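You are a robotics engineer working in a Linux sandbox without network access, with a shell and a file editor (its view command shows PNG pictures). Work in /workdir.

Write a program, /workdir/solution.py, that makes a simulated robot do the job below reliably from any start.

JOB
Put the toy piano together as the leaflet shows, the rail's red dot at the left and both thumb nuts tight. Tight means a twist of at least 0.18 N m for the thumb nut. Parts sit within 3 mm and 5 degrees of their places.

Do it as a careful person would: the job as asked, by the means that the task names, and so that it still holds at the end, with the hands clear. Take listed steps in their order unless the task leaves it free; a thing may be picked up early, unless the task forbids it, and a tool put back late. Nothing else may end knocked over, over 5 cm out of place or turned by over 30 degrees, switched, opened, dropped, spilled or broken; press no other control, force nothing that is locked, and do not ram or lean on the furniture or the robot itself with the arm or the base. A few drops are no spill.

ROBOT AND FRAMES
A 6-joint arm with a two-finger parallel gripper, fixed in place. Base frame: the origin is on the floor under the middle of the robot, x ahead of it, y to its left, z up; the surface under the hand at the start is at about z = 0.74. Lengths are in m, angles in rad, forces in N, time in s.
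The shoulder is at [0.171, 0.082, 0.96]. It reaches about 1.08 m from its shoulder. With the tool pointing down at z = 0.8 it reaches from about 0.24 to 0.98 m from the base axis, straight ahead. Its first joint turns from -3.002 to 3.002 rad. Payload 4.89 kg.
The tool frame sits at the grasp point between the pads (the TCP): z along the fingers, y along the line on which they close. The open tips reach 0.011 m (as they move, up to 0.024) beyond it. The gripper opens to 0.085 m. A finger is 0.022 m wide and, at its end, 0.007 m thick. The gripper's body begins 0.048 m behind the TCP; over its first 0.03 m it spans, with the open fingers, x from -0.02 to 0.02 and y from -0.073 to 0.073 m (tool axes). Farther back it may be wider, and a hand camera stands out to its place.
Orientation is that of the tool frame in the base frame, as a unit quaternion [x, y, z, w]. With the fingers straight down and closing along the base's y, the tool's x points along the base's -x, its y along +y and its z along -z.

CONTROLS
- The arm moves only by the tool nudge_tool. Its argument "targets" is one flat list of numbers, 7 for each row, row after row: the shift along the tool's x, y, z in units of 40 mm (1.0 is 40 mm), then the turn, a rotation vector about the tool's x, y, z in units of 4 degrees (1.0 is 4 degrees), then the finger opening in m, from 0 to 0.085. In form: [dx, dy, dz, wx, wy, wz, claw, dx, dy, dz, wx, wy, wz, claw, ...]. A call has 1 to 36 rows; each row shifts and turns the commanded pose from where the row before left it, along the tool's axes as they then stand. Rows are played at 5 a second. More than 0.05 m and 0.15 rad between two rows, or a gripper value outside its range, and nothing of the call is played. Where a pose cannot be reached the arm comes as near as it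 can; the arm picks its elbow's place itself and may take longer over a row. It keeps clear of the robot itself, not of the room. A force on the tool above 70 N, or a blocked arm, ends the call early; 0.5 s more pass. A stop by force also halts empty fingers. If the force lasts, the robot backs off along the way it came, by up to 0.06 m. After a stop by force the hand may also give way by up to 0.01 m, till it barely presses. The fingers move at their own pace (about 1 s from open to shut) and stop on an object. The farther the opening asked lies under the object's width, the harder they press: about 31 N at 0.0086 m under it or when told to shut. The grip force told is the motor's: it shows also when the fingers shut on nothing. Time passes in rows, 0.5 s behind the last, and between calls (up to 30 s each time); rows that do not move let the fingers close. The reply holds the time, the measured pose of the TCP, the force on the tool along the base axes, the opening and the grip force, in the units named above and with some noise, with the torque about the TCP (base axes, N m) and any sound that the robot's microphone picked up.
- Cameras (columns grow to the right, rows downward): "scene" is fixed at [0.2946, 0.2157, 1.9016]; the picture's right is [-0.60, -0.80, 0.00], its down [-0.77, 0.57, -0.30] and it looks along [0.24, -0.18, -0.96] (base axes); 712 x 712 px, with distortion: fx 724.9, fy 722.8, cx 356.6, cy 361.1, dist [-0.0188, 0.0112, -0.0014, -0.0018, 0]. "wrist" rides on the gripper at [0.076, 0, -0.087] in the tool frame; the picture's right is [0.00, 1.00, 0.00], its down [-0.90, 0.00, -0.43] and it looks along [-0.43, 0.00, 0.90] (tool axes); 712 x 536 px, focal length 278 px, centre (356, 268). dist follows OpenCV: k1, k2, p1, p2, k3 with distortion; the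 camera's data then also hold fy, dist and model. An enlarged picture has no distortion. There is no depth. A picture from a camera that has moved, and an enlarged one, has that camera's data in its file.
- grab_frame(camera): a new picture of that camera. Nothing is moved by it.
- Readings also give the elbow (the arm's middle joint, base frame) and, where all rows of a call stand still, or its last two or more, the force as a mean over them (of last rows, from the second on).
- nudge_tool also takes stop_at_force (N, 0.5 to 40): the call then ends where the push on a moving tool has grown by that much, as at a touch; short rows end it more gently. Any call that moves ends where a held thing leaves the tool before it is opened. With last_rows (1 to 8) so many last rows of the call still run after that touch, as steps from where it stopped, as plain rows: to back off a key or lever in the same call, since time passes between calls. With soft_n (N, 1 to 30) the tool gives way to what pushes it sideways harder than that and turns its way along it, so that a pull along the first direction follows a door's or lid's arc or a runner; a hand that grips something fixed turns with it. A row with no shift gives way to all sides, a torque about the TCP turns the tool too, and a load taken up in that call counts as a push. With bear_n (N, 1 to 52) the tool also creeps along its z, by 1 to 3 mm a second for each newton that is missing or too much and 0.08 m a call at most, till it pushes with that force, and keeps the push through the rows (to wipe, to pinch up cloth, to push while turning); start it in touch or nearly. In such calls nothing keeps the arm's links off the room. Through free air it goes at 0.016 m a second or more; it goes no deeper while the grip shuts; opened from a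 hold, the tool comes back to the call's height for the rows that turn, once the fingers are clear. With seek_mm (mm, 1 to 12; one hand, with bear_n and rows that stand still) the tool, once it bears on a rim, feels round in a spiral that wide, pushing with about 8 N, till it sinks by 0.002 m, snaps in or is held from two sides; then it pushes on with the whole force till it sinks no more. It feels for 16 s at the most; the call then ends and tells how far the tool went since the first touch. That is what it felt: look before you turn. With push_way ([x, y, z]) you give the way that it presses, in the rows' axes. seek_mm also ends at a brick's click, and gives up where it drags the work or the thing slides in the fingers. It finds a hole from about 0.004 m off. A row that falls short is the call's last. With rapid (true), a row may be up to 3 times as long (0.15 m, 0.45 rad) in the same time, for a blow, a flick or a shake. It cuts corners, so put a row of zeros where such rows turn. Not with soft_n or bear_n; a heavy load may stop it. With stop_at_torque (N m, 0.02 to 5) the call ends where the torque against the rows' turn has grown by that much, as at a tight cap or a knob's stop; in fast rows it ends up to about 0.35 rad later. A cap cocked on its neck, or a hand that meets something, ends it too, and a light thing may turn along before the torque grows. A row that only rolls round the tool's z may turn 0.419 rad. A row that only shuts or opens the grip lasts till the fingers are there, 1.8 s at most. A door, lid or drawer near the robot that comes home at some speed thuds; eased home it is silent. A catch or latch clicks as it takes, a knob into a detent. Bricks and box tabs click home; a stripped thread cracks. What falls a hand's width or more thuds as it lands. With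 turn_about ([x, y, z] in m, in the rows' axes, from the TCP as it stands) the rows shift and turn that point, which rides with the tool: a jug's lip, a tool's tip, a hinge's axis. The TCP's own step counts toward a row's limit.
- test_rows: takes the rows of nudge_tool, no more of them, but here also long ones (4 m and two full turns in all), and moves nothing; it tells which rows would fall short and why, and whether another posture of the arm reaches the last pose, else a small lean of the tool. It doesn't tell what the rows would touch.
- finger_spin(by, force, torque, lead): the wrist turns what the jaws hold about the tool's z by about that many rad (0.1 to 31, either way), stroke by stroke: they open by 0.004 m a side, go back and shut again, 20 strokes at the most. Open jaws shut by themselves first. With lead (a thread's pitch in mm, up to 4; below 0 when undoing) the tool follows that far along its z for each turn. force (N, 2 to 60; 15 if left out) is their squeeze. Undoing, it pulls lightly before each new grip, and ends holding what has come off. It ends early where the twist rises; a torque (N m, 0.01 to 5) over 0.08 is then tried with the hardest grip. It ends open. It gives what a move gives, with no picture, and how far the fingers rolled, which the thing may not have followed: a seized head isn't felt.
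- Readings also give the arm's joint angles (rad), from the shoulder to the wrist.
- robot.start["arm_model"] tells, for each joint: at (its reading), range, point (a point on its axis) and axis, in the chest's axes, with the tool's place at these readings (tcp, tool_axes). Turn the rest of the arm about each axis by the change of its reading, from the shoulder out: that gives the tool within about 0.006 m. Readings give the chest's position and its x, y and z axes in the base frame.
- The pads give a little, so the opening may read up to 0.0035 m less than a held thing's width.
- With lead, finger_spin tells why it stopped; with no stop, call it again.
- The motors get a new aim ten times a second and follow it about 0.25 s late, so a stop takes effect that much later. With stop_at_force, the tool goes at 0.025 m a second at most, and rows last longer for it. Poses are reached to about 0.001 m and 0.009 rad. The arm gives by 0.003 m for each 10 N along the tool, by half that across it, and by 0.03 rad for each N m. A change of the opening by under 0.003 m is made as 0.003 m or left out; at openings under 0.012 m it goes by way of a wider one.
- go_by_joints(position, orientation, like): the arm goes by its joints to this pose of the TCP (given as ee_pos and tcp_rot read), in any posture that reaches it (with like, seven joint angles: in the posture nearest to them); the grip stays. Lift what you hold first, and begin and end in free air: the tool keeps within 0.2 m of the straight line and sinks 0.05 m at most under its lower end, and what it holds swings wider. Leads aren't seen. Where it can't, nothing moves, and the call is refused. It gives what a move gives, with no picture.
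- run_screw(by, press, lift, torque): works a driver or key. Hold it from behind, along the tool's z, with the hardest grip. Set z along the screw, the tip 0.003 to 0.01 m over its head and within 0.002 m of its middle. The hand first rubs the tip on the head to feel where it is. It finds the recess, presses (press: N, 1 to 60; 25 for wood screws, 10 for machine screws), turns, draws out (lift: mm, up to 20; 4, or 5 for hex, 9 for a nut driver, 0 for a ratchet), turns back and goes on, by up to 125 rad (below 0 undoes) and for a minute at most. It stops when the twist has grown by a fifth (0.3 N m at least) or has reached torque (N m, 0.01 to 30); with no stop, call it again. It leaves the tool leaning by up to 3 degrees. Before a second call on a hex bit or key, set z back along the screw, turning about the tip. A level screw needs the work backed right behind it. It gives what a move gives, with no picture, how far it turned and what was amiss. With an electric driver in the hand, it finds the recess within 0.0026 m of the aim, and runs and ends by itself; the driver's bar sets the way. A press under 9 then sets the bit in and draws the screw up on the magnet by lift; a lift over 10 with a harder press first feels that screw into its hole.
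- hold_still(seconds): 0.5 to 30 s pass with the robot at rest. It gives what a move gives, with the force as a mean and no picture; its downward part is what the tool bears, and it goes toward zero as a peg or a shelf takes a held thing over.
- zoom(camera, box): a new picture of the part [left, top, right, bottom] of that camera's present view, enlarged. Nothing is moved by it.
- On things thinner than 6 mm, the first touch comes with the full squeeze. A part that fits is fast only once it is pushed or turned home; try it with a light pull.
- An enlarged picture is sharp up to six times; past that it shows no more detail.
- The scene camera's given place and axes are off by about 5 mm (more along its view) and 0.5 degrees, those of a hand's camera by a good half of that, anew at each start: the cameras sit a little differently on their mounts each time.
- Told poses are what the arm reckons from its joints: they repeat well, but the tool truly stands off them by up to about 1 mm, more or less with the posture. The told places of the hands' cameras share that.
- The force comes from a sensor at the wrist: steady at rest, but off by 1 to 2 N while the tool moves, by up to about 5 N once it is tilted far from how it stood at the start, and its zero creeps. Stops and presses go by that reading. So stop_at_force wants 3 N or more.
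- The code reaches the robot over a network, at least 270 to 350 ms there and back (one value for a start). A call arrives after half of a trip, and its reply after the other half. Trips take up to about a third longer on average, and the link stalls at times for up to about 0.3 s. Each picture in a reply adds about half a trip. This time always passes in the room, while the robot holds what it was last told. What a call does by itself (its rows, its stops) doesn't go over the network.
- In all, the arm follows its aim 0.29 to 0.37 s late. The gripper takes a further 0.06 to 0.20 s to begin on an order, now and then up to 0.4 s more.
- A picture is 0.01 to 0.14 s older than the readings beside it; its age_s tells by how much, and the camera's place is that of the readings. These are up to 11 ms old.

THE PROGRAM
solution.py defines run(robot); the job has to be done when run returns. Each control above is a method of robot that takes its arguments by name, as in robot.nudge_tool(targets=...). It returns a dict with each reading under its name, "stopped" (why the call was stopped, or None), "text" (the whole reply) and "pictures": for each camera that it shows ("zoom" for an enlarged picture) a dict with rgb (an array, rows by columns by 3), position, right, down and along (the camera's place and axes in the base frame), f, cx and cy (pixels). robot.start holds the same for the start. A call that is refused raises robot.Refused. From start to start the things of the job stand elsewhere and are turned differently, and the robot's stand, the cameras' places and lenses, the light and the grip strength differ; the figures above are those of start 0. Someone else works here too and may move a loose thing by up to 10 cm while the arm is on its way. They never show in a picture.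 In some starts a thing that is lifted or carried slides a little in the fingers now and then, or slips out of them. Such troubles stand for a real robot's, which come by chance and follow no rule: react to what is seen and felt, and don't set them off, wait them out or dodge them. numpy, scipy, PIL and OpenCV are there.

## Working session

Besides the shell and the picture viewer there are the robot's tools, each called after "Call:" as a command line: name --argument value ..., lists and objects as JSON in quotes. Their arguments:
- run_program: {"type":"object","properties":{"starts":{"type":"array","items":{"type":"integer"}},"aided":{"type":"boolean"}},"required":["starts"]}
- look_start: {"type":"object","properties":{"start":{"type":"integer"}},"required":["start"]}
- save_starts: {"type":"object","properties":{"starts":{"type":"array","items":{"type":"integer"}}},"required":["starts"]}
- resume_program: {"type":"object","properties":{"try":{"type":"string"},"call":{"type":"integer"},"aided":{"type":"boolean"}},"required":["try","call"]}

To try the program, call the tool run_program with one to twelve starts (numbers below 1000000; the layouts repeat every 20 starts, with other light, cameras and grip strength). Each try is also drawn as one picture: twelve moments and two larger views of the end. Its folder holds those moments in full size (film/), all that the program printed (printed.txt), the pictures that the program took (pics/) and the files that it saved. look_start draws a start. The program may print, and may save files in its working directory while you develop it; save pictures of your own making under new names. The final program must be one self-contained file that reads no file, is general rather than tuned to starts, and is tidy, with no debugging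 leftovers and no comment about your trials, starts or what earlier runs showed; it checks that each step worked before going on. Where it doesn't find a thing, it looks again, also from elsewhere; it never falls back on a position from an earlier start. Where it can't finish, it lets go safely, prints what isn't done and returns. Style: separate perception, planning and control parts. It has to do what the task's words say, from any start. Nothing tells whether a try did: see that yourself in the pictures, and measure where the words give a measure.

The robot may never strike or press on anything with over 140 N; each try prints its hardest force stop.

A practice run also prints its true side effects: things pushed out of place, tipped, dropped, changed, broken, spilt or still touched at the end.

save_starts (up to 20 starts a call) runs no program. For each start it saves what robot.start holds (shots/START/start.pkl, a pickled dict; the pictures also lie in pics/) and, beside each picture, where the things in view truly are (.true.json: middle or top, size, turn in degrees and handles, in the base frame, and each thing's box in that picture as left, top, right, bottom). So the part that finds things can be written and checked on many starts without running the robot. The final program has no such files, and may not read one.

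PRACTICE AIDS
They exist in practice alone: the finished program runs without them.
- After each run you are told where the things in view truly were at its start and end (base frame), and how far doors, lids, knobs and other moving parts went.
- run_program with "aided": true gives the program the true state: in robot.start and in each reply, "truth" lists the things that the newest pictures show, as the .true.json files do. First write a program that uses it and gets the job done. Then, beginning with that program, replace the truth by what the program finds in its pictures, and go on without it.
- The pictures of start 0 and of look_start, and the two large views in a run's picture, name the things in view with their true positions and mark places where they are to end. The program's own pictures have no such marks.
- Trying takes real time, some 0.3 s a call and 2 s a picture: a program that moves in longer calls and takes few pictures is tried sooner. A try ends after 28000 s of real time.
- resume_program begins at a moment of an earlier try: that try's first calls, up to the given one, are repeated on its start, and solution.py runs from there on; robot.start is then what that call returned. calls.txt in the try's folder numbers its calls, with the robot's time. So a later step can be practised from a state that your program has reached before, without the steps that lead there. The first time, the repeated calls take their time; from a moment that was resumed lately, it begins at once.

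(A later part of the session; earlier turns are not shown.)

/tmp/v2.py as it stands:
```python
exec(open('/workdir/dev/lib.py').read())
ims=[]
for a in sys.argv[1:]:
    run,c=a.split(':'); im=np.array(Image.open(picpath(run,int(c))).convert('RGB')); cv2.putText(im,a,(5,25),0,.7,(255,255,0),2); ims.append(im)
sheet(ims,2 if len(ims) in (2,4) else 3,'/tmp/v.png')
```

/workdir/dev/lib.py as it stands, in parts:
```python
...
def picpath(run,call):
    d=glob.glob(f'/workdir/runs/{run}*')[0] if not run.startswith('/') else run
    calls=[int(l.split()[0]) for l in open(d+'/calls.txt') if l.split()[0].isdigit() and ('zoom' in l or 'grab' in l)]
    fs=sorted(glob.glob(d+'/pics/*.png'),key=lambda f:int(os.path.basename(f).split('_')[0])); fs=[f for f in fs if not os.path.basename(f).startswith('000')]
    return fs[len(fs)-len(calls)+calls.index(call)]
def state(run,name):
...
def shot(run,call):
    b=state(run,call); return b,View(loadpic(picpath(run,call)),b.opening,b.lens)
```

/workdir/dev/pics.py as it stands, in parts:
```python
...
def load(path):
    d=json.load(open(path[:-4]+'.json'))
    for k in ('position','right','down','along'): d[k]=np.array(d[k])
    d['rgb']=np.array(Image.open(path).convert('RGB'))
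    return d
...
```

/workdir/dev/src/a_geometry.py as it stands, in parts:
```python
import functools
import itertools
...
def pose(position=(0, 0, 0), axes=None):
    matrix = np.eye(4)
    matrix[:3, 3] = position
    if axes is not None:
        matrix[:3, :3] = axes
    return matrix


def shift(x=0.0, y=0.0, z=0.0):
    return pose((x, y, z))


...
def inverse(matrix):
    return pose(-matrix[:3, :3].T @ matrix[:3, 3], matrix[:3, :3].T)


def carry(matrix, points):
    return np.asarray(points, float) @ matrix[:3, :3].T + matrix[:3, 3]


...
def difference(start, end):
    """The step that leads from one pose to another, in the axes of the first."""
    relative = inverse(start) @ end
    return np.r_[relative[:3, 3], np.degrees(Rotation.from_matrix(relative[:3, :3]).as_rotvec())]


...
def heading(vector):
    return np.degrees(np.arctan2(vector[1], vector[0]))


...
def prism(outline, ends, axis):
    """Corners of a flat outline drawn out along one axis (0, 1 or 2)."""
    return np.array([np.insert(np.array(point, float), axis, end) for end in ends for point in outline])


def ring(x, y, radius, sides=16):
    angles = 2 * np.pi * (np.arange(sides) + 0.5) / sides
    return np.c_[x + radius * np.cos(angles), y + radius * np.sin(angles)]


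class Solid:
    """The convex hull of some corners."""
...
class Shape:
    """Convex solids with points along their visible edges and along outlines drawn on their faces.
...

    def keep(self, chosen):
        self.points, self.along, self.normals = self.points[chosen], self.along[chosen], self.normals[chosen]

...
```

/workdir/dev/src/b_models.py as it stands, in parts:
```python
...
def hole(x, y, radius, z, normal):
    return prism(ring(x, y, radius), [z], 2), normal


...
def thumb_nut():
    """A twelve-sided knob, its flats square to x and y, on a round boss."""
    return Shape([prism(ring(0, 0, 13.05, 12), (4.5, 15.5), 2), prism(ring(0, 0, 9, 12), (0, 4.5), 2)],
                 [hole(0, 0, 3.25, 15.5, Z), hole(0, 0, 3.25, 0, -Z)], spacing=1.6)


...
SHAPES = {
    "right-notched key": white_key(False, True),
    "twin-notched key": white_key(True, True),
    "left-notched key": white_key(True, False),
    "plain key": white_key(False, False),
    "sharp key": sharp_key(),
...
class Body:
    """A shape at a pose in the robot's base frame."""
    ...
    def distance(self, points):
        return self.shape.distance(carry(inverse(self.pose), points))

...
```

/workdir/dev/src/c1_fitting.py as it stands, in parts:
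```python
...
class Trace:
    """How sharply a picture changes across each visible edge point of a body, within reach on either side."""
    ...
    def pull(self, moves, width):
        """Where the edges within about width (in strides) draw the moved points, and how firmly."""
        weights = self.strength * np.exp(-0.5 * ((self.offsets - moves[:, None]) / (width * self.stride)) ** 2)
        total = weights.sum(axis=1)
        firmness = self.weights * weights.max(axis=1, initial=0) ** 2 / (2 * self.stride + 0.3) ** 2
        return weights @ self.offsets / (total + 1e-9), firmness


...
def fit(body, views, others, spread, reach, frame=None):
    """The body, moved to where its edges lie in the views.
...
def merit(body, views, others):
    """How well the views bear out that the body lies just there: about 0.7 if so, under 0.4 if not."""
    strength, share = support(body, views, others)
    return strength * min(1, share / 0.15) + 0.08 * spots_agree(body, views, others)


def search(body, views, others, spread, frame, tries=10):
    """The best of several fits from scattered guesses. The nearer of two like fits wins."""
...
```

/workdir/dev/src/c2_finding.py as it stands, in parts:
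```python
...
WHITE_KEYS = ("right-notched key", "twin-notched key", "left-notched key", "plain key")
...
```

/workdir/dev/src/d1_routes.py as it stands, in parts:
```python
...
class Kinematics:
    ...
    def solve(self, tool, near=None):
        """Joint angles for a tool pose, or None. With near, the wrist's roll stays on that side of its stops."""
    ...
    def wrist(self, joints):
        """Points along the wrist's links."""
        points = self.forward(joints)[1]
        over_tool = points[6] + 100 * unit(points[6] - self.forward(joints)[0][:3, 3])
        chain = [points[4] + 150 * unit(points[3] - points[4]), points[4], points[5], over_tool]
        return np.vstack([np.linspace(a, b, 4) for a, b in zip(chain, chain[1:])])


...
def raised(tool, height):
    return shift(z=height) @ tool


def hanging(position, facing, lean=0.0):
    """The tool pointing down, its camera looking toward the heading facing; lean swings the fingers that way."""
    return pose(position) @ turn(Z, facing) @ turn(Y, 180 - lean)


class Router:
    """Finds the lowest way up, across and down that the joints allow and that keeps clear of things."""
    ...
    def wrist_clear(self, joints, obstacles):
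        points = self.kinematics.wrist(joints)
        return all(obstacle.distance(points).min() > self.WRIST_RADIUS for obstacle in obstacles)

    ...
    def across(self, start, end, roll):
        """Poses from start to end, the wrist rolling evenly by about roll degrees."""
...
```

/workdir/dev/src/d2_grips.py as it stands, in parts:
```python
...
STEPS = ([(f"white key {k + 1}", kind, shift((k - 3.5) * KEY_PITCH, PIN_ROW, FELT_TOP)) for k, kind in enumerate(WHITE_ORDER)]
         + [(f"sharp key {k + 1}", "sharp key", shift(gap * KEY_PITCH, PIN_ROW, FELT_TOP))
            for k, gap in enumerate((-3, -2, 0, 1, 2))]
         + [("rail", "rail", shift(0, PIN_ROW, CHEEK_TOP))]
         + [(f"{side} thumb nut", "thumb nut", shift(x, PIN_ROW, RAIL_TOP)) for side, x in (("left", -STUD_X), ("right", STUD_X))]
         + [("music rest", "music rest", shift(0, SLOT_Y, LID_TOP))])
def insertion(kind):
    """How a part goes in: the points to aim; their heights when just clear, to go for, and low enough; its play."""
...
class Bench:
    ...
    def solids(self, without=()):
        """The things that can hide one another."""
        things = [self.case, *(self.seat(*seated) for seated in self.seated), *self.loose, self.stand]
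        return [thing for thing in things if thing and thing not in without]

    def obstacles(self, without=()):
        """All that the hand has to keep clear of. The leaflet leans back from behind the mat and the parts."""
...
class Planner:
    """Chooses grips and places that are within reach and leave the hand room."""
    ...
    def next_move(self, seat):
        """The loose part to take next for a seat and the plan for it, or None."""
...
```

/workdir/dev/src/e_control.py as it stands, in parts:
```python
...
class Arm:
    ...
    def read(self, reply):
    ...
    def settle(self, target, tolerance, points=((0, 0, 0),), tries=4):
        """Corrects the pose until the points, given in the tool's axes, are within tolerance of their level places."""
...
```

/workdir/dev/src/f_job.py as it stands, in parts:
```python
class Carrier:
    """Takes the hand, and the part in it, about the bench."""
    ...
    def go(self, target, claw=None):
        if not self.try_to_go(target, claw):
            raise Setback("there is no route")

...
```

View /tmp/v.png

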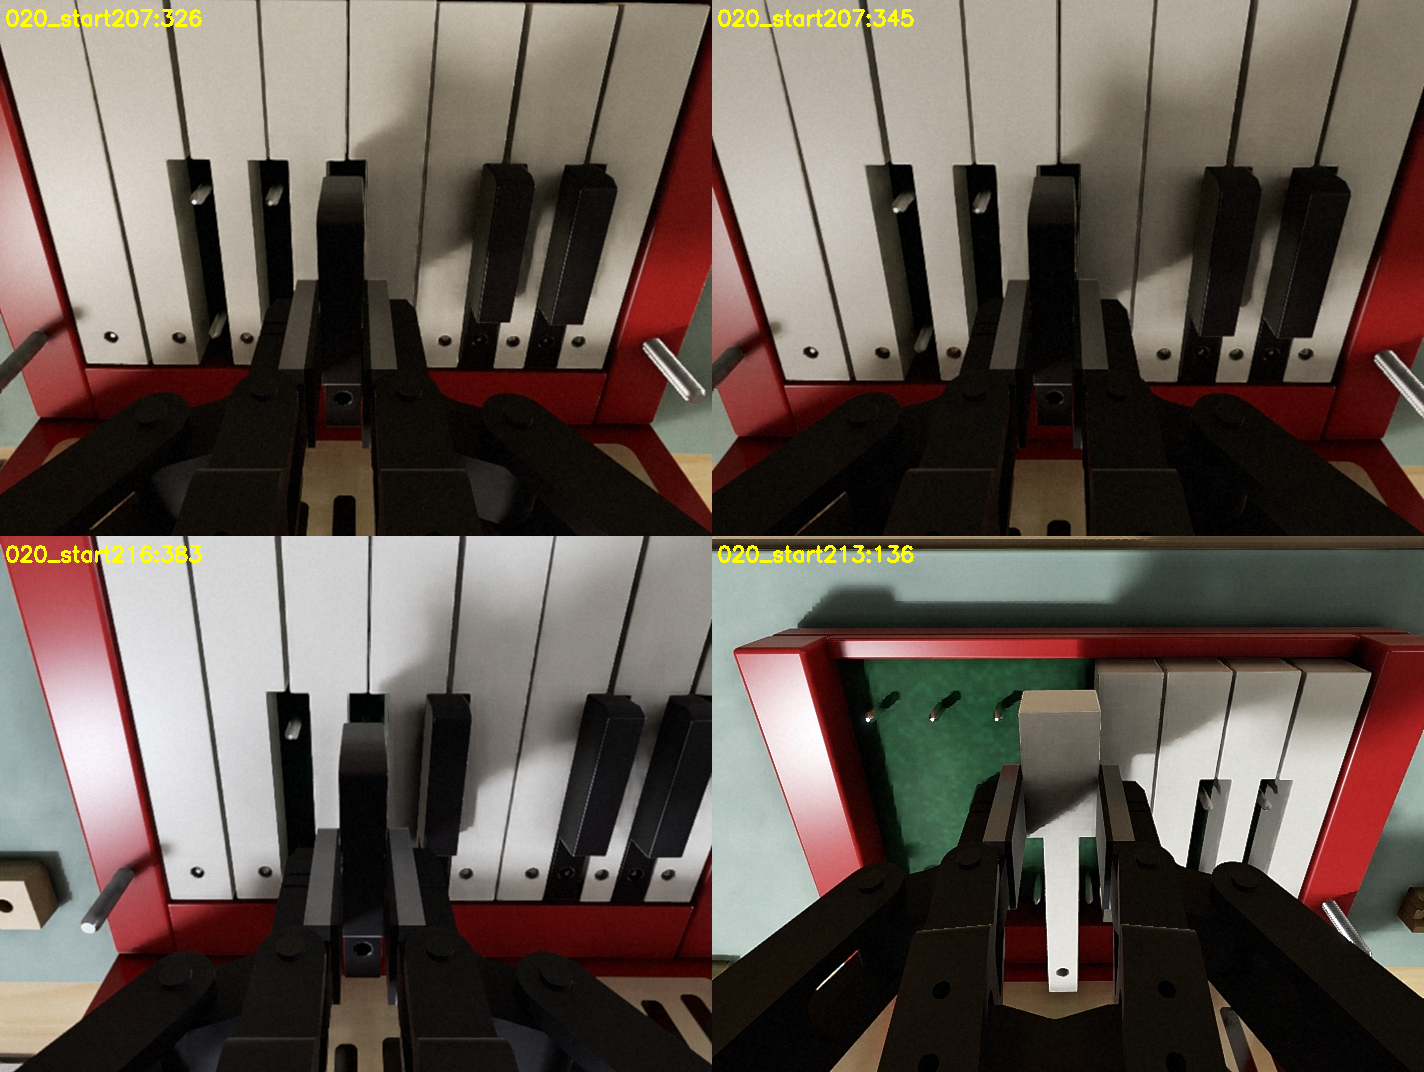

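```bash
cd /workdir/dev; python3 - <<'EOF'
import re
p='src/a_geometry.py'; s=open(p).read()
s=s.replace('''    def keep(self, chosen):
        self.points''','''    def joined(self, other, place):
        """This shape with another one fixed to it at a place."""
        whole, axes = copy.copy(self), place[:3, :3]
        whole.solids = self.solids + [Solid(carry(place, solid.corners)) for solid in other.solids]
        whole.points = np.vstack([self.points, carry(place, other.points)])
        whole.along = np.vstack([self.along, other.along @ axes.T])
        whole.normals = np.vstack([self.normals, other.normals @ axes.T])
        return whole

    def keep(self, chosen):
        self.points''')
s=s.replace("import functools","import copy\nimport functools")
open(p,'w').write(s)
p='src/b_models.py'; s=open(p).read()
s=s.replace('''    return Shape([prism(ring(0, 0, 13.05, 12), (4.5, 15.5), 2), prism(ring(0, 0, 9, 12), (0, 4.5), 2)],
                 [hole(0, 0, 3.25, 15.5, Z), hole(0, 0, 3.25, 0, -Z)], spacing=1.6)''','''    return Shape([prism(ring(0, 0, 13.05, 12), (4.5, 15.8), 2), prism(ring(0, 0, 8, 16), (0, 4.5), 2)],
                 [hole(0, 0, 3.25, 15.8, Z), hole(0, 0, 3.25, 0, -Z)], spacing=1.6)''')
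open(p,'w').write(s)
EOF
cat > /tmp/t3.py <<'EOF'
exec(open('/workdir/dev/lib.py').read())
import re
def nums(s): return np.array([float(x) for x in s.split()])
run=sys.argv[1]; d=glob.glob(f'/workdir/runs/{run}*')[0]
L=open(d+'/notes.txt').read().split('\n'); shots=sorted(int(re.findall(r'shot_(\d+)',f)[0]) for f in glob.glob(d+'/shot_*.pkl'))
out=[];step_=None
for i,l in enumerate(L):
    m=re.match(r'(\d+) == (.*)',l)
    if m: step_=[s for s in STEPS if s[0]==m.group(2)][0]
    m=re.match(r'(\d+)   held (0\.\d+)',l)
    if not m or ' case ' not in L[i+1]+L[i+2]: continue
    c=int(m.group(1)); low=[x for x in L[i:i+12] if '  low' in x]
    if not low or 'key' not in step_[1]: continue
    low=low[0]; lc=int(low.split()[0]); nxt=[s for s in shots if s>lc]
    if not nxt: continue
    b,v=shot(run,c); b2=state(run,nxt[0]); name,kind,place=step_
    shape=SHAPES['case']
    for k,p in b.seated: shape=shape.joined(SHAPES[k],p)
    held=Body(kind,v.tool@(b2.load or b.load).pose) 
    t=time.time()
    piano=fit(Body('case',b.case.pose,shape),[v],[held],(1.5,1.5,.3,.02,.02,.3),4); mer=merit(piano,[v],[held])
    holes=insertion(kind)[0]; off=nums(re.search(r'\[(.*?)\]',low).group(1)).reshape(-1,3)
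    rel=carry(inverse(piano.pose@place)@b2.case.pose@place,holes+off)-holes
    out.append(f"{run[-3:]} {c} {name[0]}{name[-1]} {mer:.2f} {low.split()[4]:5} old {off[:,0].mean():5.1f} {off[:,1].mean():5.1f} new {rel[0,0]:5.1f} {rel[1,0]:5.1f} {rel[:,1].mean():5.1f} z {rel[:,2].mean():5.1f} t{time.time()-t:.1f}")
print('\n'.join(out))
EOF
nproc; for k in 202 205 207 208 210 213 216 219; do OMP_NUM_THREADS=1 python3 /tmp/t3.py 020_start$k > /tmp/o3_$k.txt & done; wait; cat /tmp/o3_*.txt | grep -E " s[1-5] " | sort -k5,5 -k1,2n | cut -c1-80
```

```text
2
205 256 s3 0.71 False old  -0.3  -0.7 new   0.7   0.6   0.1 z  14.1 t0.3
205 271 s3 0.72 False old   0.1   0.3 new   0.7   1.2   1.2 z  13.7 t0.3
205 308 s4 0.67 False old  -0.3  -0.6 new   0.3   0.5   0.2 z  14.9 t0.3
205 344 s5 0.65 False old   0.1  -0.2 new   0.5   0.5   0.8 z  15.7 t0.1
205 356 s5 0.66 False old   0.2  -0.6 new   1.0   1.1   0.6 z  15.2 t0.2
205 367 s5 0.67 False old  -0.6  -0.1 new  -0.3   0.1   1.0 z  17.1 t0.2
205 379 s5 0.66 False old  -0.2  -0.2 new   0.4   0.4   0.9 z  17.4 t0.2
205 398 s5 0.67 False old   1.3   0.4 new   1.6   1.5   1.4 z  18.2 t0.2
205 416 s5 0.65 False old  -0.3   0.7 new  -0.0  -0.2   1.5 z  17.4 t0.2
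207 198 s1 0.78 False old   0.3   0.4 new   1.4   1.5   0.6 z  17.4 t0.2
207 220 s1 0.77 False old  -0.6   0.4 new  -0.1  -0.0   0.5 z  17.5 t0.2
207 254 s2 0.78 False old   0.1   0.2 new   0.9   1.3   0.5 z  17.2 t0.2
207 267 s2 0.78 False old   0.2   0.1 new   1.0   1.5   0.3 z  17.1 t0.2
207 283 s2 0.80 False old  -0.7  -0.1 new  -0.2   0.3  -0.1 z  16.3 t0.2
207 303 s2 0.79 False old  -0.3  -0.7 new   0.4   0.8  -0.9 z  16.4 t0.1
207 326 s3 0.66 False old   0.1  -0.1 new   1.0   1.2   0.5 z  17.1 t0.2
207 345 s3 0.65 False old  -0.2  -0.3 new   0.4   1.0   0.5 z  16.2 t0.1
207 366 s3 0.65 False old  -0.6  -0.4 new   0.3   0.5   0.1 z  15.9 t0.2
207 385 s3 0.65 False old   0.1   0.0 new   1.1   1.4   0.5 z  15.9 t0.2
207 397 s3 0.65 False old   0.9   0.0 new   1.8   2.0   0.4 z  16.2 t0.2
207 409 s3 0.65 False old  -0.1   0.5 new   1.0   1.3   0.9 z  16.1 t0.2
207 511 s5 0.61 False old  -0.2  -0.6 new  -0.6  -0.7  -0.8 z  15.9 t0.2
213 258 s4 0.69 False old  -0.1  -0.3 new   0.2   0.1   0.3 z  14.7 t0.3
213 283 s5 0.69 False old  -0.8   0.4 new  -0.5  -0.8   0.9 z  16.3 t0.3
216 383 s4 0.68 False old   0.1   0.6 new   0.9   1.1   1.6 z  17.5 t0.3
216 395 s4 0.67 False old  -0.3   0.1 new   0.3   0.5   1.1 z  17.8 t0.3
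216 408 s4 0.67 False old  -1.1  -0.7 new  -0.2  -0.0   0.2 z  16.9 t0.4
216 427 s4 0.68 False old  -0.1  -0.4 new   1.0   1.1   0.4 z  16.9 t0.2
216 439 s4 0.67 False old   0.9   0.1 new   1.8   1.9   1.0 z  16.3 t0.1
216 453 s4 0.68 False old  -0.1   0.8 new   1.1   1.1   2.0 z  16.9 t0.3
216 488 s4 0.69 False old  -0.3  -0.3 new   0.4   0.6   1.0 z  16.8 t0.3
216 505 s4 0.66 False old  -0.2   0.0 new   0.5   0.7   1.1 z  17.0 t0.2
216 520 s4 0.66 False old   0.0  -0.7 new   0.8   1.1   0.5 z  17.0 t0.1
216 539 s4 0.67 False old   0.3  -0.9 new   1.5   1.6   0.0 z  16.8 t0.1
216 553 s4 0.66 False old   1.0   0.2 new   1.8   2.2   1.3 z  16.8 t0.1
216 565 s4 0.68 False old  -0.2   1.1 new   0.9   0.9   2.2 z  17.3 t0.1
216 604 s4 0.67 False old   0.2  -0.1 new   0.6   1.0   1.1 z  16.5 t0.2
216 617 s4 0.67 False old   0.2  -0.1 new   1.1   1.1   1.0 z  15.4 t0.1
216 636 s4 0.64 False old  -0.1   0.1 new   0.7   1.2   1.2 z  16.9 t0.1
216 655 s4 0.66 False old   0.4   0.1 new   1.1   1.5   1.2 z  15.5 t0.1
216 671 s4 0.66 False old   1.4  -0.3 new   2.2   2.3   1.0 z  15.6 t0.1
216 690 s4 0.66 False old   0.2   0.7 new   0.9   1.2   1.7 z  15.4 t0.1
216 768 s4 0.67 False old  -0.1  -0.1 new  -0.3  -0.1   0.5 z  13.3 t0.2
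205 221 s1 0.76 True  old  -0.3   0.0 new  -0.4  -0.4   0.4 z  11.0 t0.2
205 239 s2 0.76 True  old  -0.3  -0.1 new  -0.1   0.1   0.6 z  11.0 t0.2
205 288 s3 0.69 True  old  -0.5  -0.5 new   0.5   0.7   0.3 z  10.9 t0.3
205 327 s4 0.67 True  old   0.1  -0.8 new   1.0   1.1  -0.0 z  10.3 t0.3
207 237 s1 0.77 True  old  -1.0  -0.5 new  -0.9  -1.0  -0.9 z  11.2 t0.2
207 441 s3 0.66 True  old   0.2  -0.3 new   0.2   0.3  -0.3 z  10.7 t0.2
207 465 s4 0.63 True  old  -0.6  -0.4 new  -0.6  -0.5  -0.1 z  11.2 t0.2
207 524 s5 0.61 True  old  -0.4  -0.4 new  -0.2  -0.5  -0.6 z  12.0 t0.1
213 208 s1 0.83 True  old   0.1  -0.3 new   0.1  -0.0   0.4 z  11.8 t0.2
213 225 s2 0.82 True  old  -0.4  -0.4 new  -0.6  -0.7   0.2 z  10.9 t0.2
213 242 s3 0.72 True  old  -0.1   0.0 new  -0.3  -0.1   0.4 z  11.6 t0.2
213 302 s5 0.66 True  old   0.1   0.2 new   0.7   0.3   0.5 z  11.2 t0.3
216 324 s1 0.80 True  old   0.0  -0.4 new  -0.3  -0.2   0.0 z  11.5 t0.2
216 341 s2 0.79 True  old  -0.5  -0.1 new   0.2   0.3   0.2 z  11.2 t0.3
216 363 s3 0.67 True  old  -0.6  -0.5 new   0.3   0.2   0.3 z  10.5 t0.3
216 790 s4 0.67 True  old   0.2   0.0 new  -0.1  -0.2   0.9 z  11.2 t0.1
216 822 s5 0.64 True  old  -0.6  -0.1 new  -0.9  -0.8   0.3 z  11.0 t0.1Traceback (most recent call last):
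  File "/tmp/t3.py", line 16, in <module>
    b,v=shot(run,c); b2=state(run,nxt[0]); name,kind,place=step_
        ~~~~^^^^^^^
  File "<string>", line 50, in shot
  File "<string>", line 37, in picpath
FileNotFoundError: [Errno 2] No such file or directory: '/workdir/runs/020_start208/calls.txt'
Traceback (most recent call last):
  File "/tmp/t3.py", line 16, in <module>
    b,v=shot(run,c); b2=state(run,nxt[0]); name,kind,place=step_
        ~~~~^^^^^^^
  File "<string>", line 50, in shot
  File "<string>", line 37, in picpath
FileNotFoundError: [Errno 2] No such file or directory: '/workdir/runs/020_start202/calls.txt'
Traceback (most recent call last):
  File "/tmp/t3.py", line 16, in <module>
    b,v=shot(run,c); b2=state(run,nxt[0]); name,kind,place=step_
        ~~~~^^^^^^^
  File "<string>", line 50, in shot
  File "<string>", line 37, in picpath
FileNotFoundError: [Errno 2] No such file or directory: '/workdir/runs/020_start219/calls.txt'
```

```bash
cd /workdir/dev; python3 - <<'EOF'
s=open('lib.py').read()
a=s.index("    calls=[int(l.split()[0])"); b=s.index("    fs=sorted(glob.glob(d+'/pics")
s=s[:a]+"    calls=sorted(int(os.path.basename(f)[5:-4]) for f in glob.glob(d+'/shot_*.pkl'))\n"+s[b:]
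open('lib.py','w').write(s)
EOF
ls ../runs/020_start219/pics | wc -l;  ls ../runs/020_start219/ | grep -c shot; awk '/== white key 1/,0' ../runs/020_start219/notes.txt | cut -c1-170 | head -24; grep -E "^(9[6-9]|10[0-9]) " ../runs/020_start219/trace.txt | cut -c1-220
```

```text
156
75
84 == white key 1
86 seen right-notched key 0.88 [0.5 -1.1 0.3 0.1 0.0 -0.1] None 18.00
88   still 0.91 [0.3 -0.4 0.6 0.4 0.0 -0.0]
90 take [-0.2 -0.0 -0.6 -0.0 -0.0 -0.0] 0.10 [0.8 0.5 0.8]
93   held 0.86 [1.1 -0.1 -1.3 -1.2 0.1 0.3] [0.9 -0.1 -0.6]
93   case 0.50 [-0.3 -0.8 -0.0 0.0 -0.0 0.0]
95   case again 0.72 [1.1 -0.4 0.6 -0.0 -0.0 0.2]
105   low True 8 True [0.6 -0.5 14.9 -0.0 -0.4 14.7] [-0.4 0.9 3.6] [-0.06 -0.05 0.05]
108   check 0.93 [0.4 0.3 18.8 2.4 1.1 -0.2]
114   check again 0.66 [0.3 1.2 17.4 3.2 -0.7 0.1]
114 SETBACK the right-notched key isn't home
121 found 0 of 1
131 case 0.72 [0.7 -4.3 -0.1 -0.4 -0.1 -0.0]
155 found 1 of 1 plain 0.78 [368.0 -278.0 0.0] [0.0 -0.0 1.0]
155 found 1 of 1 thumb 0.67 [-442.0 113.0 5.0] [-0.3 0.7 0.7]
167 found 1 of 1 thumb 0.69 [-442.0 113.0 3.0] [-0.4 0.7 0.7]
96 nudge_tool 5 [-1.1 -0.2 55.5] [1.1 -0.2 -0.9] 13.20 -> [552.6 -459.6 826.6] 22.30 [1.0 0.5 -0.2] [-0.05 0.15 0.02] None{}
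97 nudge_tool 4 [0.0 0.0 12.5] [-0.01 0.08 0.20] 13.20 -> [552.8 -459.9 814.6] 22.30 [1.1 0.3 0.7] [-0.08 0.09 0.02] None{'stop_at_force': 6}
98 nudge_tool 1 [0.35 -0.12 0.46] [-0.22 0.17 0.20] 13.20 -> [553.0 -459.9 813.7] 22.30 [1.2 0.5 0.7] [-0.06 0.06 0.04] None{}
99 nudge_tool 1 [0.48 -0.28 -0.44] [0.21 -0.01 -0.16] 13.20 -> [552.1 -459.8 813.6] 22.30 [0.7 0.3 0.0] [-0.03 0.12 0.01] None{}
100 nudge_tool 1 [-0.2 0.3 -0.6] [0.12 -0.22 -0.27] 13.20 -> [552.0 -459.7 814.7] 22.30 [0.9 0.0 -0.5] [0.03 0.14 0.01] None{}
101 nudge_tool 1 [-0.4 0.3 0.6] [-0.11 0.13 0.20] 13.20 -> [553.0 -459.7 813.6] 22.30 [0.8 0.1 0.3] [-0.01 0.11 0.00] None{}
102 nudge_tool 1 [0.3 -0.4 -0.5] [-0.11 0.13 0.20] 13.20 -> [551.9 -459.9 814.6] 22.30 [1.0 0.3 -0.2] [-0.04 0.16 0.00] None{}
103 nudge_tool 1 [-0.3 0.5 0.4] [0.12 -0.22 -0.27] 13.20 -> [553.1 -459.6 813.9] 22.30 [0.8 -0.4 -0.6] [0.08 0.12 0.01] None{}
104 nudge_tool 1 [0.3 -0.6 -0.2] [-0.01 0.08 0.20] 13.20 -> [552.1 -459.8 813.9] 22.30 [0.9 0.4 0.0] [-0.04 0.13 0.02] None{}
105 nudge_tool 3 [-0.2 0.4 5.3] [-0.01 0.08 0.09] 13.20 -> [552.1 -459.4 809.9] 22.30 [-0.4 0.9 3.6] [-0.06 -0.05 0.05] None{'stop_at_force': 5}
106 nudge_tool 1 [0.00 0.00 0.00] [0.00 0.00 0.00] 27.20 -> [552.2 -459.6 809.1] 27.50 [0.2 0.4 1.0] [-0.06 0.04 0.01] None{}
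107 nudge_tool 5 [-0.0 0.0 -45.0] [0.00 0.00 0.00] 27.20 -> [553.2 -458.9 854.4] 27.50 [0.3 0.7 -1.0] [-0.09 0.05 0.00] None{}
109 nudge_tool 5 [-80.4 -1.3 -76.9] [-1.2 -0.2 0.0] 85.00 -> [610.5 -515.6 930.9] 85.10 [1.1 0.3 -0.3] [-0.04 0.13 0.01] None{}
```

```bash
cd /workdir/dev; ls ../runs/020_start219/pics | head -8;  ls ../runs/020_start219/pics/*.png | wc -l; python3 /tmp/v2.py 020_start219:93 020_start219:108 020_start219:112 020_start219:114
```

```text
000_scene.json
000_scene.png
000_wrist.json
000_wrist.png
002_wrist.json
002_wrist.png
005_zoom.json
005_zoom.png
78
```

View /tmp/v.png

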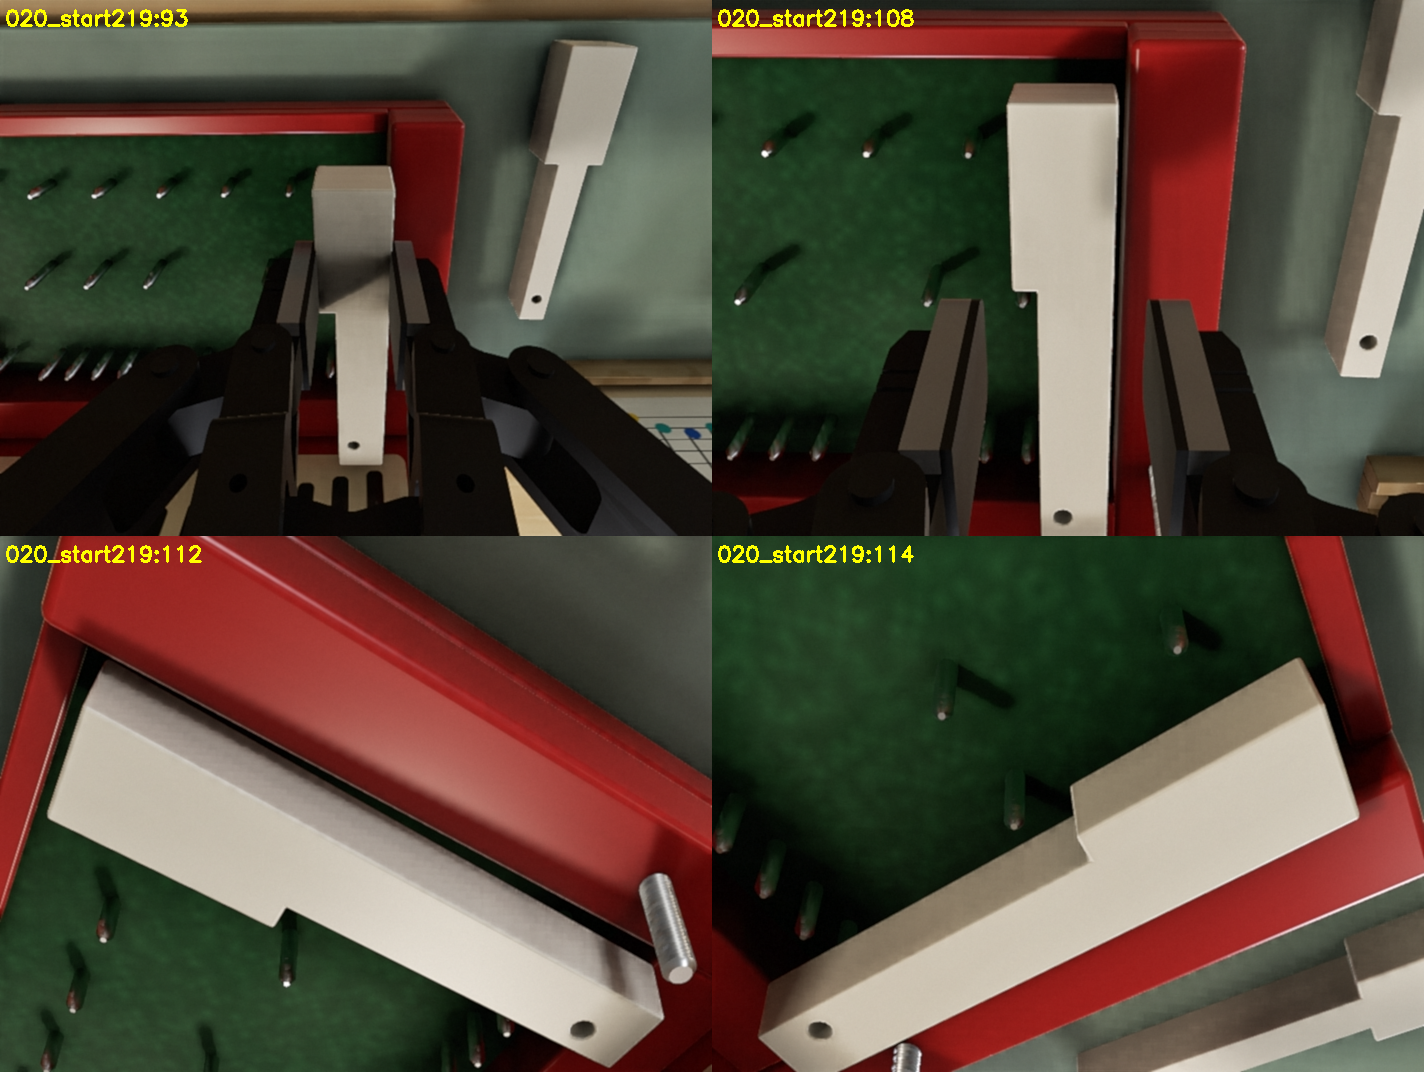

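```bash
cd /workdir/dev; cat > x5.py <<'EOF'

def run(robot):
    c = Carrier(robot); arm = c.arm
    rnd = np.random.default_rng(1)
    for pos, facing in (((600, -200, 900), 160), ((450, -450, 900), 120)):
        T = hanging(pos, facing)
        c.go(T)
        arm.settle(T, .5)
        cmd = [arm.tool.copy()]
        def rows(steps, **o):
            t = [v for s in steps for v in (*(np.array(s) / 40), 0, 0, 0, .085)]
            arm.read(robot.nudge_tool(targets=t, **o))
            for s in steps: cmd[0] = cmd[0] @ shift(*s)
            return difference(cmd[0], arm.tool)
        for mode in range(3):
            E = []
            for k in range(6):
                s = rnd.uniform(-.8, .8, 2)
                if mode == 0: e = rows([(*s, -12), (0, 0, 3), (0, 0, 3)])
                if mode == 1: e = rows([(*s, -14), (0, 0, 0), (0, 0, 2), (0, 0, 2), (0, 0, 2), (0, 0, 2)])
                if mode == 2: rows([(*s, -16)]); e = rows([(0, 0, 2.5)] * 4, stop_at_force=6)
                e2 = rows([(0, 0, 2)] * 3, stop_at_force=6)
                print(mode, np.round(s, 2), np.round(e, 2), np.round(e2, 2))
EOF
./build.sh x5.py; cat build.sh
```

```text
#!/bin/bash
# build.sh [extra files...] : concatenates sources into solution.py
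cd /workdir/dev
cat src/[a-f]*.py "$@" > ../solution.py
python3 -c "import ast;ast.parse(open('/workdir/solution.py').read())"
```

Call:
run_program --starts '[0]'

```text
start 0: the program crashed; ended at 77 s after 47 calls; force stops 0; side effects: none; picture: runs/021_start0/film.png
truly, at the start (base frame, m): toy piano case middle [0.629, 0.025, 0.819], turned -90.0 degrees; right-notched piano key middle [0.565, -0.194, 0.757], turned -88.0 degrees; twin-notched piano key middle [0.563, 0.19, 0.757], turned -92.0 degrees; left-notched piano key middle [0.562, 0.348, 0.757], turned -88.0 degrees; right-notched piano key middle [0.563, 0.243, 0.757], turned -92.0 degrees; twin-notched piano key middle [0.566, -0.3, 0.757], turned -88.0 degrees; twin-notched piano key middle [0.562, 0.296, 0.757], turned -92.0 degrees; left-notched piano key middle [0.565, -0.141, 0.757], turned -88.0 degrees; plain piano key middle [0.565, -0.246, 0.757], turned -92.0 degrees; sharp piano key middle [0.395, 0.413, 0.754], turned 124.0 degrees; sharp piano key middle [0.588, 0.41, 0.763], turned 94.0 degrees; sharp piano key middle [0.562, 0.471, 0.763], turned -89.0 degrees; sharp piano key middle [0.389, -0.266, 0.754], turned -145.0 degrees; sharp piano key middle [0.531, -0.4, 0.763], turned -77.0 degrees; key rail middle [0.689, -0.303, 0.756], turned -84.0 degrees; music rest middle [0.678, 0.265, 0.787], turned -90.0 degrees
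truly, at the end (base frame, m): toy piano case middle [0.629, 0.025, 0.819], turned -90.0 degrees; right-notched piano key middle [0.565, -0.194, 0.757], turned -88.0 degrees; twin-notched piano key middle [0.563, 0.19, 0.757], turned -92.0 degrees; left-notched piano key middle [0.562, 0.348, 0.757], turned -88.0 degrees; right-notched piano key middle [0.563, 0.243, 0.757], turned -92.0 degrees; twin-notched piano key middle [0.566, -0.3, 0.757], turned -88.0 degrees; twin-notched piano key middle [0.562, 0.296, 0.757], turned -92.0 degrees; left-notched piano key middle [0.565, -0.141, 0.757], turned -88.0 degrees; plain piano key middle [0.565, -0.246, 0.757], turned -92.0 degrees; sharp piano key middle [0.395, 0.413, 0.754], turned 124.0 degrees; sharp piano key middle [0.588, 0.41, 0.763], turned 94.0 degrees; sharp piano key middle [0.562, 0.471, 0.763], turned -89.0 degrees; sharp piano key middle [0.389, -0.266, 0.754], turned -145.0 degrees; sharp piano key middle [0.531, -0.4, 0.763], turned -77.0 degrees; key rail middle [0.689, -0.303, 0.756], turned -84.0 degrees; music rest middle [0.678, 0.265, 0.787], turned -90.0 degrees
0 [0.02 0.72] [-0.21  0.31 -0.2   0.11 -0.02 -0.  ] [ 0.5   0.69  0.1   0.11 -0.02 -0.  ]
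0 [-0.57  0.72] [-0.25  0.56  0.11  0.11 -0.02 -0.  ] [-0.16  0.42 -0.79  0.11 -0.02 -0.  ]
0 [-0.3  -0.12] [ 0.11  0.56 -0.39  0.11 -0.02 -0.  ] [ 0.05  0.57  0.01  0.11 -0.02 -0.  ]
0 [ 0.52 -0.15] [-0.21  0.09  0.11  0.11 -0.02 -0.  ] [ 0.02  0.33 -0.79  0.11 -0.02 -0.  ]
0 [ 0.08 -0.76] [ 0.25  0.02 -0.6   0.11 -0.02 -0.  ] [-0.15 -0.05 -0.2   0.11 -0.02 -0.  ]
0 [0.41 0.06] [-0.21  0.08 -0.3   0.11 -0.02 -0.  ] [-0.08  0.03  0.1   0.11 -0.02 -0.  ]
1 [-0.27  0.46] [ 0.09  0.57 -0.9   0.11 -0.02 -0.  ] [-0.1   0.53 -0.59  0.11 -0.02 -0.  ]
1 [-0.31 -0.07] [ 0.68  0.54 -0.6   0.11 -0.02 -0.  ] [ 0.18  0.5   0.11  0.11 -0.02 -0.  ]
1 [-0.59 -0.16] [ 0.16  0.57 -0.29  0.11 -0.02 -0.  ] [-0.13  0.24  0.11  0.11 -0.02 -0.  ]
1 [-0.47 -0.38] [-0.2   0.4   0.01  0.11 -0.02 -0.  ] [-0.43  0.27 -0.69  0.11 -0.02 -0.  ]
1 [ 0.4  -0.35] [ 0.1  -0.25 -0.3   0.11 -0.02 -0.  ] [-0.12 -0.07 -0.49  0.11 -0.02 -0.  ]
1 [-0.02  0.77] [ 0.26  0.53 -0.49  0.11 -0.02 -0.  ] [ 0.19  0.23 -0.09  0.11 -0.02 -0.  ]
2 [0.74 0.36] [ 0.21  0.03 -0.4   0.11 -0.02 -0.  ] [ 0.21 -0.09 -0.4   0.11 -0.02 -0.  ]
2 [ 0.07 -0.36] [ 0.27  0.44 -0.8   0.11 -0.02 -0.  ] [ 0.59  0.32 -0.7   0.11 -0.02 -0.  ]
2 [-0.54  0.75] [-0.31  0.1  -0.49  0.11 -0.02 -0.  ] [-0.34  0.21 -0.49  0.11 -0.02 -0.  ]
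2 [ 0.03 -0.61] [-0.08 -0.02 -0.89  0.11 -0.02 -0.  ] [ 0.02 -0.17 -0.39  0.11 -0.02 -0.  ]
2 [0.2  0.44] [-0.28  0.39 -0.39  0.11 -0.02 -0.  ] [-0.15  0.34  0.01  0.11 -0.02 -0.  ]
2 [0.18 0.67] [ 0.37 -0.05  0.31  0.11 -0.02 -0.  ] [ 0.11  0.89 -0.49  0.11 -0.02 -0.  ]
Traceback (most recent call last):
  File "solution.py", line 1828, in run
    c.go(T)
    ~~~~^^^
  File "solution.py", line 1443, in go
    raise Setback("there is no route")
<run_path>.Setback: there is no route
```

```bash
cd /workdir/dev; awk '/== right thumb/,0' ../runs/020_start207/notes.txt | grep -v STOP | cut -c1-150 | head -14; cat > /tmp/t4.py <<'EOF'
exec(open('/workdir/dev/lib.py').read())
b=state('020_start207',562); R=Router(b.kin); P=Planner(R,b)
b.seated=b.seated+[STEPS[13][1:]]
seat=b.seat('thumb nut',raised(STEPS[14][2],12))
part,plan=P.next_move(seat)
print('case',b.case.pose[:3,3],heading(b.case.pose[:3,0]),'joints',b.arm['joints'],'lims',b.kin.lowest,b.kin.highest)
end=plan.tool@shift(z=-55); goal=b.kin.solve(end); print('goal',goal, end[:3,3])
def dbg(start,joints,end,opening,obst,load=None):
    goal=R.kinematics.solve(end); roll=np.degrees(goal[6]-joints[6]); low=min(start[2,3],end[2,3])
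    for level in low + np.array([0, 15, 30, 45, 65, 90, 120, 160, 210, 270]):
        ts,te=(raised(t,max(0,level-t[2,3])) for t in (start,end)); cr=R.across(ts,te,roll)
        room=min(R.room(t,opening,obst,load) for t in cr[:-1]); j=np.clip(joints,R.kinematics.lowest,R.kinematics.highest); why='ok'
        for k,t in enumerate([ts]+cr[1::2]+[end]):
            j2=R.kinematics.solve(t,j)
            if j2 is None: why=f'ik {k} of {len(cr)//2} {j}'; break
            j=j2
            if not R.wrist_clear(j,obst): why=f'wrist {k} of {len(cr)//2} '+str([(o.kind,round(o.distance(R.kinematics.wrist(j)).min())) for o in obst if o.distance(R.kinematics.wrist(j)).min()<63]); break
        print(round(level),round(room,1),why)
dbg(b.arm['tool'],b.arm['joints'],end,43,b.obstacles())
EOF
python3 /tmp/t4.py
```

```text
717 == right thumb nut
719 seen thumb nut 0.82 [0.34 0.12 0.01 0.00 -0.01 -0.12] [0.0 0.0 1.0] 18.00
721   still 0.67 [-0.06 -0.10 0.01 0.01 0.00 -0.00]
723 take [0.12 0.00 -0.12 -0.00 -0.05 0.00] 0.80 [-0.8 0.6 1.1]
724 SETBACK there is no route
728 SETBACK the camera can't be brought to bear
729 SETBACK the camera can't be brought to bear
730 SETBACK the camera can't be brought to bear
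731 SETBACK the camera can't be brought to bear
732 SETBACK the camera can't be brought to bear
case [ 604.77 -490.89  749.52] -135.2301237194317 joints [-1.29  0.86  0.    1.1   1.6   1.    0.96] lims [-2.87 -1.56  0.    0.28 -1.05 -2.87 -3.03] [2.87 1.85 0.   2.61 4.66 2.87 3.03]
goal [-0.52  1.25  0.    0.37  1.62  1.57  0.01] [ 902.21 -327.61  832.9 ]
833 -23.8 ok
848 -23.5 ok
863 -21.5 ok
878 -17.9 ik 16 of 16 [-0.55  1.2   0.    0.35  1.5   1.56  0.08]
898 -3.4 ik 15 of 16 [-0.59  1.16  0.    0.36  1.44  1.55  0.15]
923 7.0 ik 14 of 16 [-0.63  1.13  0.    0.35  1.36  1.53  0.22]
953 10.0 ik 13 of 16 [-0.67  1.11  0.    0.3   1.26  1.5   0.29]
993 10.0 ik 10 of 16 [-0.81  1.03  0.    0.36  1.14  1.41  0.47]
1043 10.0 ik 7 of 16 [-0.96  0.97  0.    0.37  1.01  1.29  0.64]
1103 10.0 ik 4 of 16 [-1.12  0.92  0.    0.33  0.89  1.15  0.8 ]
```

```bash
cd /workdir/dev; cat > /tmp/t5.py <<'EOF'
import glob,re,numpy as np
np.set_printoptions(suppress=True,precision=1,linewidth=170)
for d in sorted(glob.glob('/workdir/runs/020*')+glob.glob('/workdir/runs/015*')):
    L=open(d+'/notes.txt').read().split('\n'); st=None; R={'w':[], 's':[]}; first=False; chk=[]; still=[]
    for l in L:
        m=re.match(r'\d+ == (.)',l)
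        if m: st=m.group(1)
        if ' take ' in l: first=True
        v=re.search(r'\[(.*?)\]',l)
        if re.match(r'\d+   held 0',l) and first and st in R: R[st].append([float(x) for x in v.group(1).split()]); first=False
        if re.match(r'\d+   check 0',l) and st=='w': chk.append([float(x) for x in v.group(1).split()])
    lens=[l for l in L if re.match(r'\d+ case',l)][0]
    print(d[-3:],lens[7:],*[f'{k} {np.median(v,0)} sd {np.std(v,0)[:3]}' for k,v in R.items() if v],'chk',np.median(chk,0)[:3])
EOF
python3 /tmp/t5.py
```

```text
Traceback (most recent call last):
  File "/tmp/t5.py", line 12, in <module>
    lens=[l for l in L if re.match(r'\d+ case',l)][0]
         ~~~~~~~~~~~~~~~~~~~~~~~~~~~~~~~~~~~~~~~~~^^^
IndexError: list index out of range
```

```bash
cd /workdir/dev; sed -i "s/+glob.glob('\/workdir\/runs\/015\*')//" /tmp/t5.py; python3 /tmp/t5.py
```

```text
202  0.77 [-0.7 3.2 3.9 0.1 -0.2 0.1] w [ 0.2  0.  -0.5 -0.1 -0.1 -0. ] sd [0.4 0.  0.5] s [ 0.6  0.  -0.1 -0.4 -0.5  0.2] sd [2.8 0.2 1.1] chk [ 0.  -0.1  0.5]
205  0.74 [-0.5 -0.4 -7.7 -0.4 -0.1 0.2] w [ 0.5  0.  -0.9  0.1  0.4  0.3] sd [0.4 0.  0.3] s [ 0.   0.   0.   0.  -0.1  0.1] sd [0.1 0.1 0.1] chk [ 0.1 -0.1  1. ]
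207  0.74 [3.4 -0.3 -0.8 -0.1 0.0 0.1] w [ 0.8 -0.2 -1.1 -0.1  0.2  0.3] sd [0.5 0.  0.4] s [ 0.2 -0.  -0.1 -0.   0.1  0.2] sd [1.  0.  1.4] chk [ 0.3 -0.2  1.2]
208  0.75 [-1.5 -0.4 -2.0 -0.6 0.3 0.2] w [ 0.2 -0.3 -0.8 -0.3  0.2  0.2] sd [0.7 0.1 0.4] chk [ 0.2 -0.3  0.9]
210  0.75 [0.7 -2.5 0.2 -0.1 -0.0 0.1] w [ 0.4 -0.1 -0.9  0.   0.4  0.1] sd [0.2 0.  0.2] chk [ 0.2 -0.3  0.8]
213  0.79 [2.0 0.2 -0.3 0.0 0.1 0.2] w [ 0.3  0.  -0.8 -0.1  0.2  0.3] sd [0.1 0.  0.5] s [ 0.2  0.  -0.   0.  -0.1  0.1] sd [0.4 0.  0.2] chk [ 0.1 -0.2  0.8]
216  0.75 [-1.2 -3.4 2.4 -0.3 -0.3 0.1] w [ 0.6 -0.2 -0.8 -0.1  0.1 -0. ] sd [0.9 0.1 0.5] s [ 0.5 -0.2  0.   0.1 -1.   0.1] sd [0.6 0.  0.5] chk [ 0.  -0.1  0.7]
219  0.73 [0.5 -4.0 -0.5 -0.3 -0.1 0.1] w [ 1.1 -0.1 -1.3 -1.2  0.1  0.3] sd [0. 0. 0.] chk [ 0.4  0.3 18.8]
```

```bash
cd /workdir/dev; cat > /tmp/t6.py <<'EOF'
exec(open('/workdir/dev/lib.py').read())
import re,collections
acc=collections.defaultdict(list)
for run in sys.argv[2:]:
    d=glob.glob(f'/workdir/runs/{run}*')[0]; L=open(d+'/notes.txt').read().split('\n'); first_=False
    for l in L:
        m=re.match(r'(\d+) == (.*)',l)
        if m: name,kind,place=[s for s in STEPS if s[0]==m.group(2)][0]
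        if ' take ' in l: first_=True
        m=re.match(r'(\d+)   (held|check|still) 0',l)
        if not m or m.group(2)!=sys.argv[1] or kind not in WHITE_KEYS: continue
        b,v=shot(run,int(m.group(1)))
        if m.group(2)=='held':
            if not first_: continue
            first_=False; body=Body(b.load.kind,v.tool@b.load.pose)
        elif m.group(2)=='check': body=b.seat(kind,place)
        f=fit(body,[v],b.solids(),(1.5,1.5,.01,.01,.3,.5),4)
        t=Trace(f,v,b.solids(),1.5); g,w=t.pull(np.zeros(len(t.points)),3)
        loc=carry(inverse(f.pose),t.points); ac=t.across@f.pose[:3,:3]; al=f.shape.along[t.seen]
        for p,a,e,gg,ww in zip(loc,ac,al,g,w):
            if abs(e[0])>.99 and abs(p[1])>3: key=('y',round(p[1]),round(p[2])); s=gg/a[1] if abs(a[1])>.3 else None
            elif abs(e[1])>.99 and abs(p[0])>3: key=('x',round(p[0]),round(p[2]),p[1]<-65); s=gg/a[0]
            elif np.hypot(p[0],p[1])<3 and abs(a[1])>.5: key=('hole',np.sign(p[1]),round(p[2])); s=gg/a[1]
            else: continue
            if s is not None and ww>1: acc[key].append(s)
for k in sorted(acc,key=str): 
    if len(acc[k])>20: print(k,len(acc[k]),np.round(np.median(acc[k]),2))
EOF
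python3 /tmp/t6.py held 020_start205 020_start207 020_start213 020_start216 > /tmp/a.txt & python3 /tmp/t6.py check 020_start205 020_start207 020_start213 020_start216 > /tmp/b.txt; wait; paste /tmp/a.txt /tmp/b.txt | sed 's/np.float64//g; s/np.//g'
```

```text
('hole', (-1.0), 17) 100 0.31	('hole', (-1.0), 17) 160 0.1
('hole', (1.0), 17) 103 -0.2	('hole', (1.0), 17) 160 -0.02
('x', -11, 17, False_) 197 -0.14	('x', -11, 17, False_) 319 -0.11
('x', -11, 17, True_) 144 -0.13	('x', -11, 17, True_) 374 -0.12
('x', -5, 17, False_) 146 -0.13	('x', -5, 17, False_) 150 -0.18
('x', -6, 17, False_) 196 -0.18	('x', -6, 17, False_) 132 -0.18
('x', 11, 17, False_) 151 0.18	('x', 11, 17, False_) 272 0.14
('x', 11, 17, True_) 253 0.06	('x', 11, 17, True_) 494 0.1
('x', 5, 17, False_) 156 0.14	('x', 5, 17, False_) 226 0.14
('x', 6, 17, False_) 239 0.15	('x', 6, 17, False_) 256 0.15
('y', -108, 0) 279 -0.07	('y', -108, 17) 244 -0.14
('y', -108, 17) 233 0.09	('y', -65, 17) 80 0.11
('y', -65, 17) 82 0.16	('y', 12, 17) 196 0.31
('y', 12, 17) 151 0.26	
```

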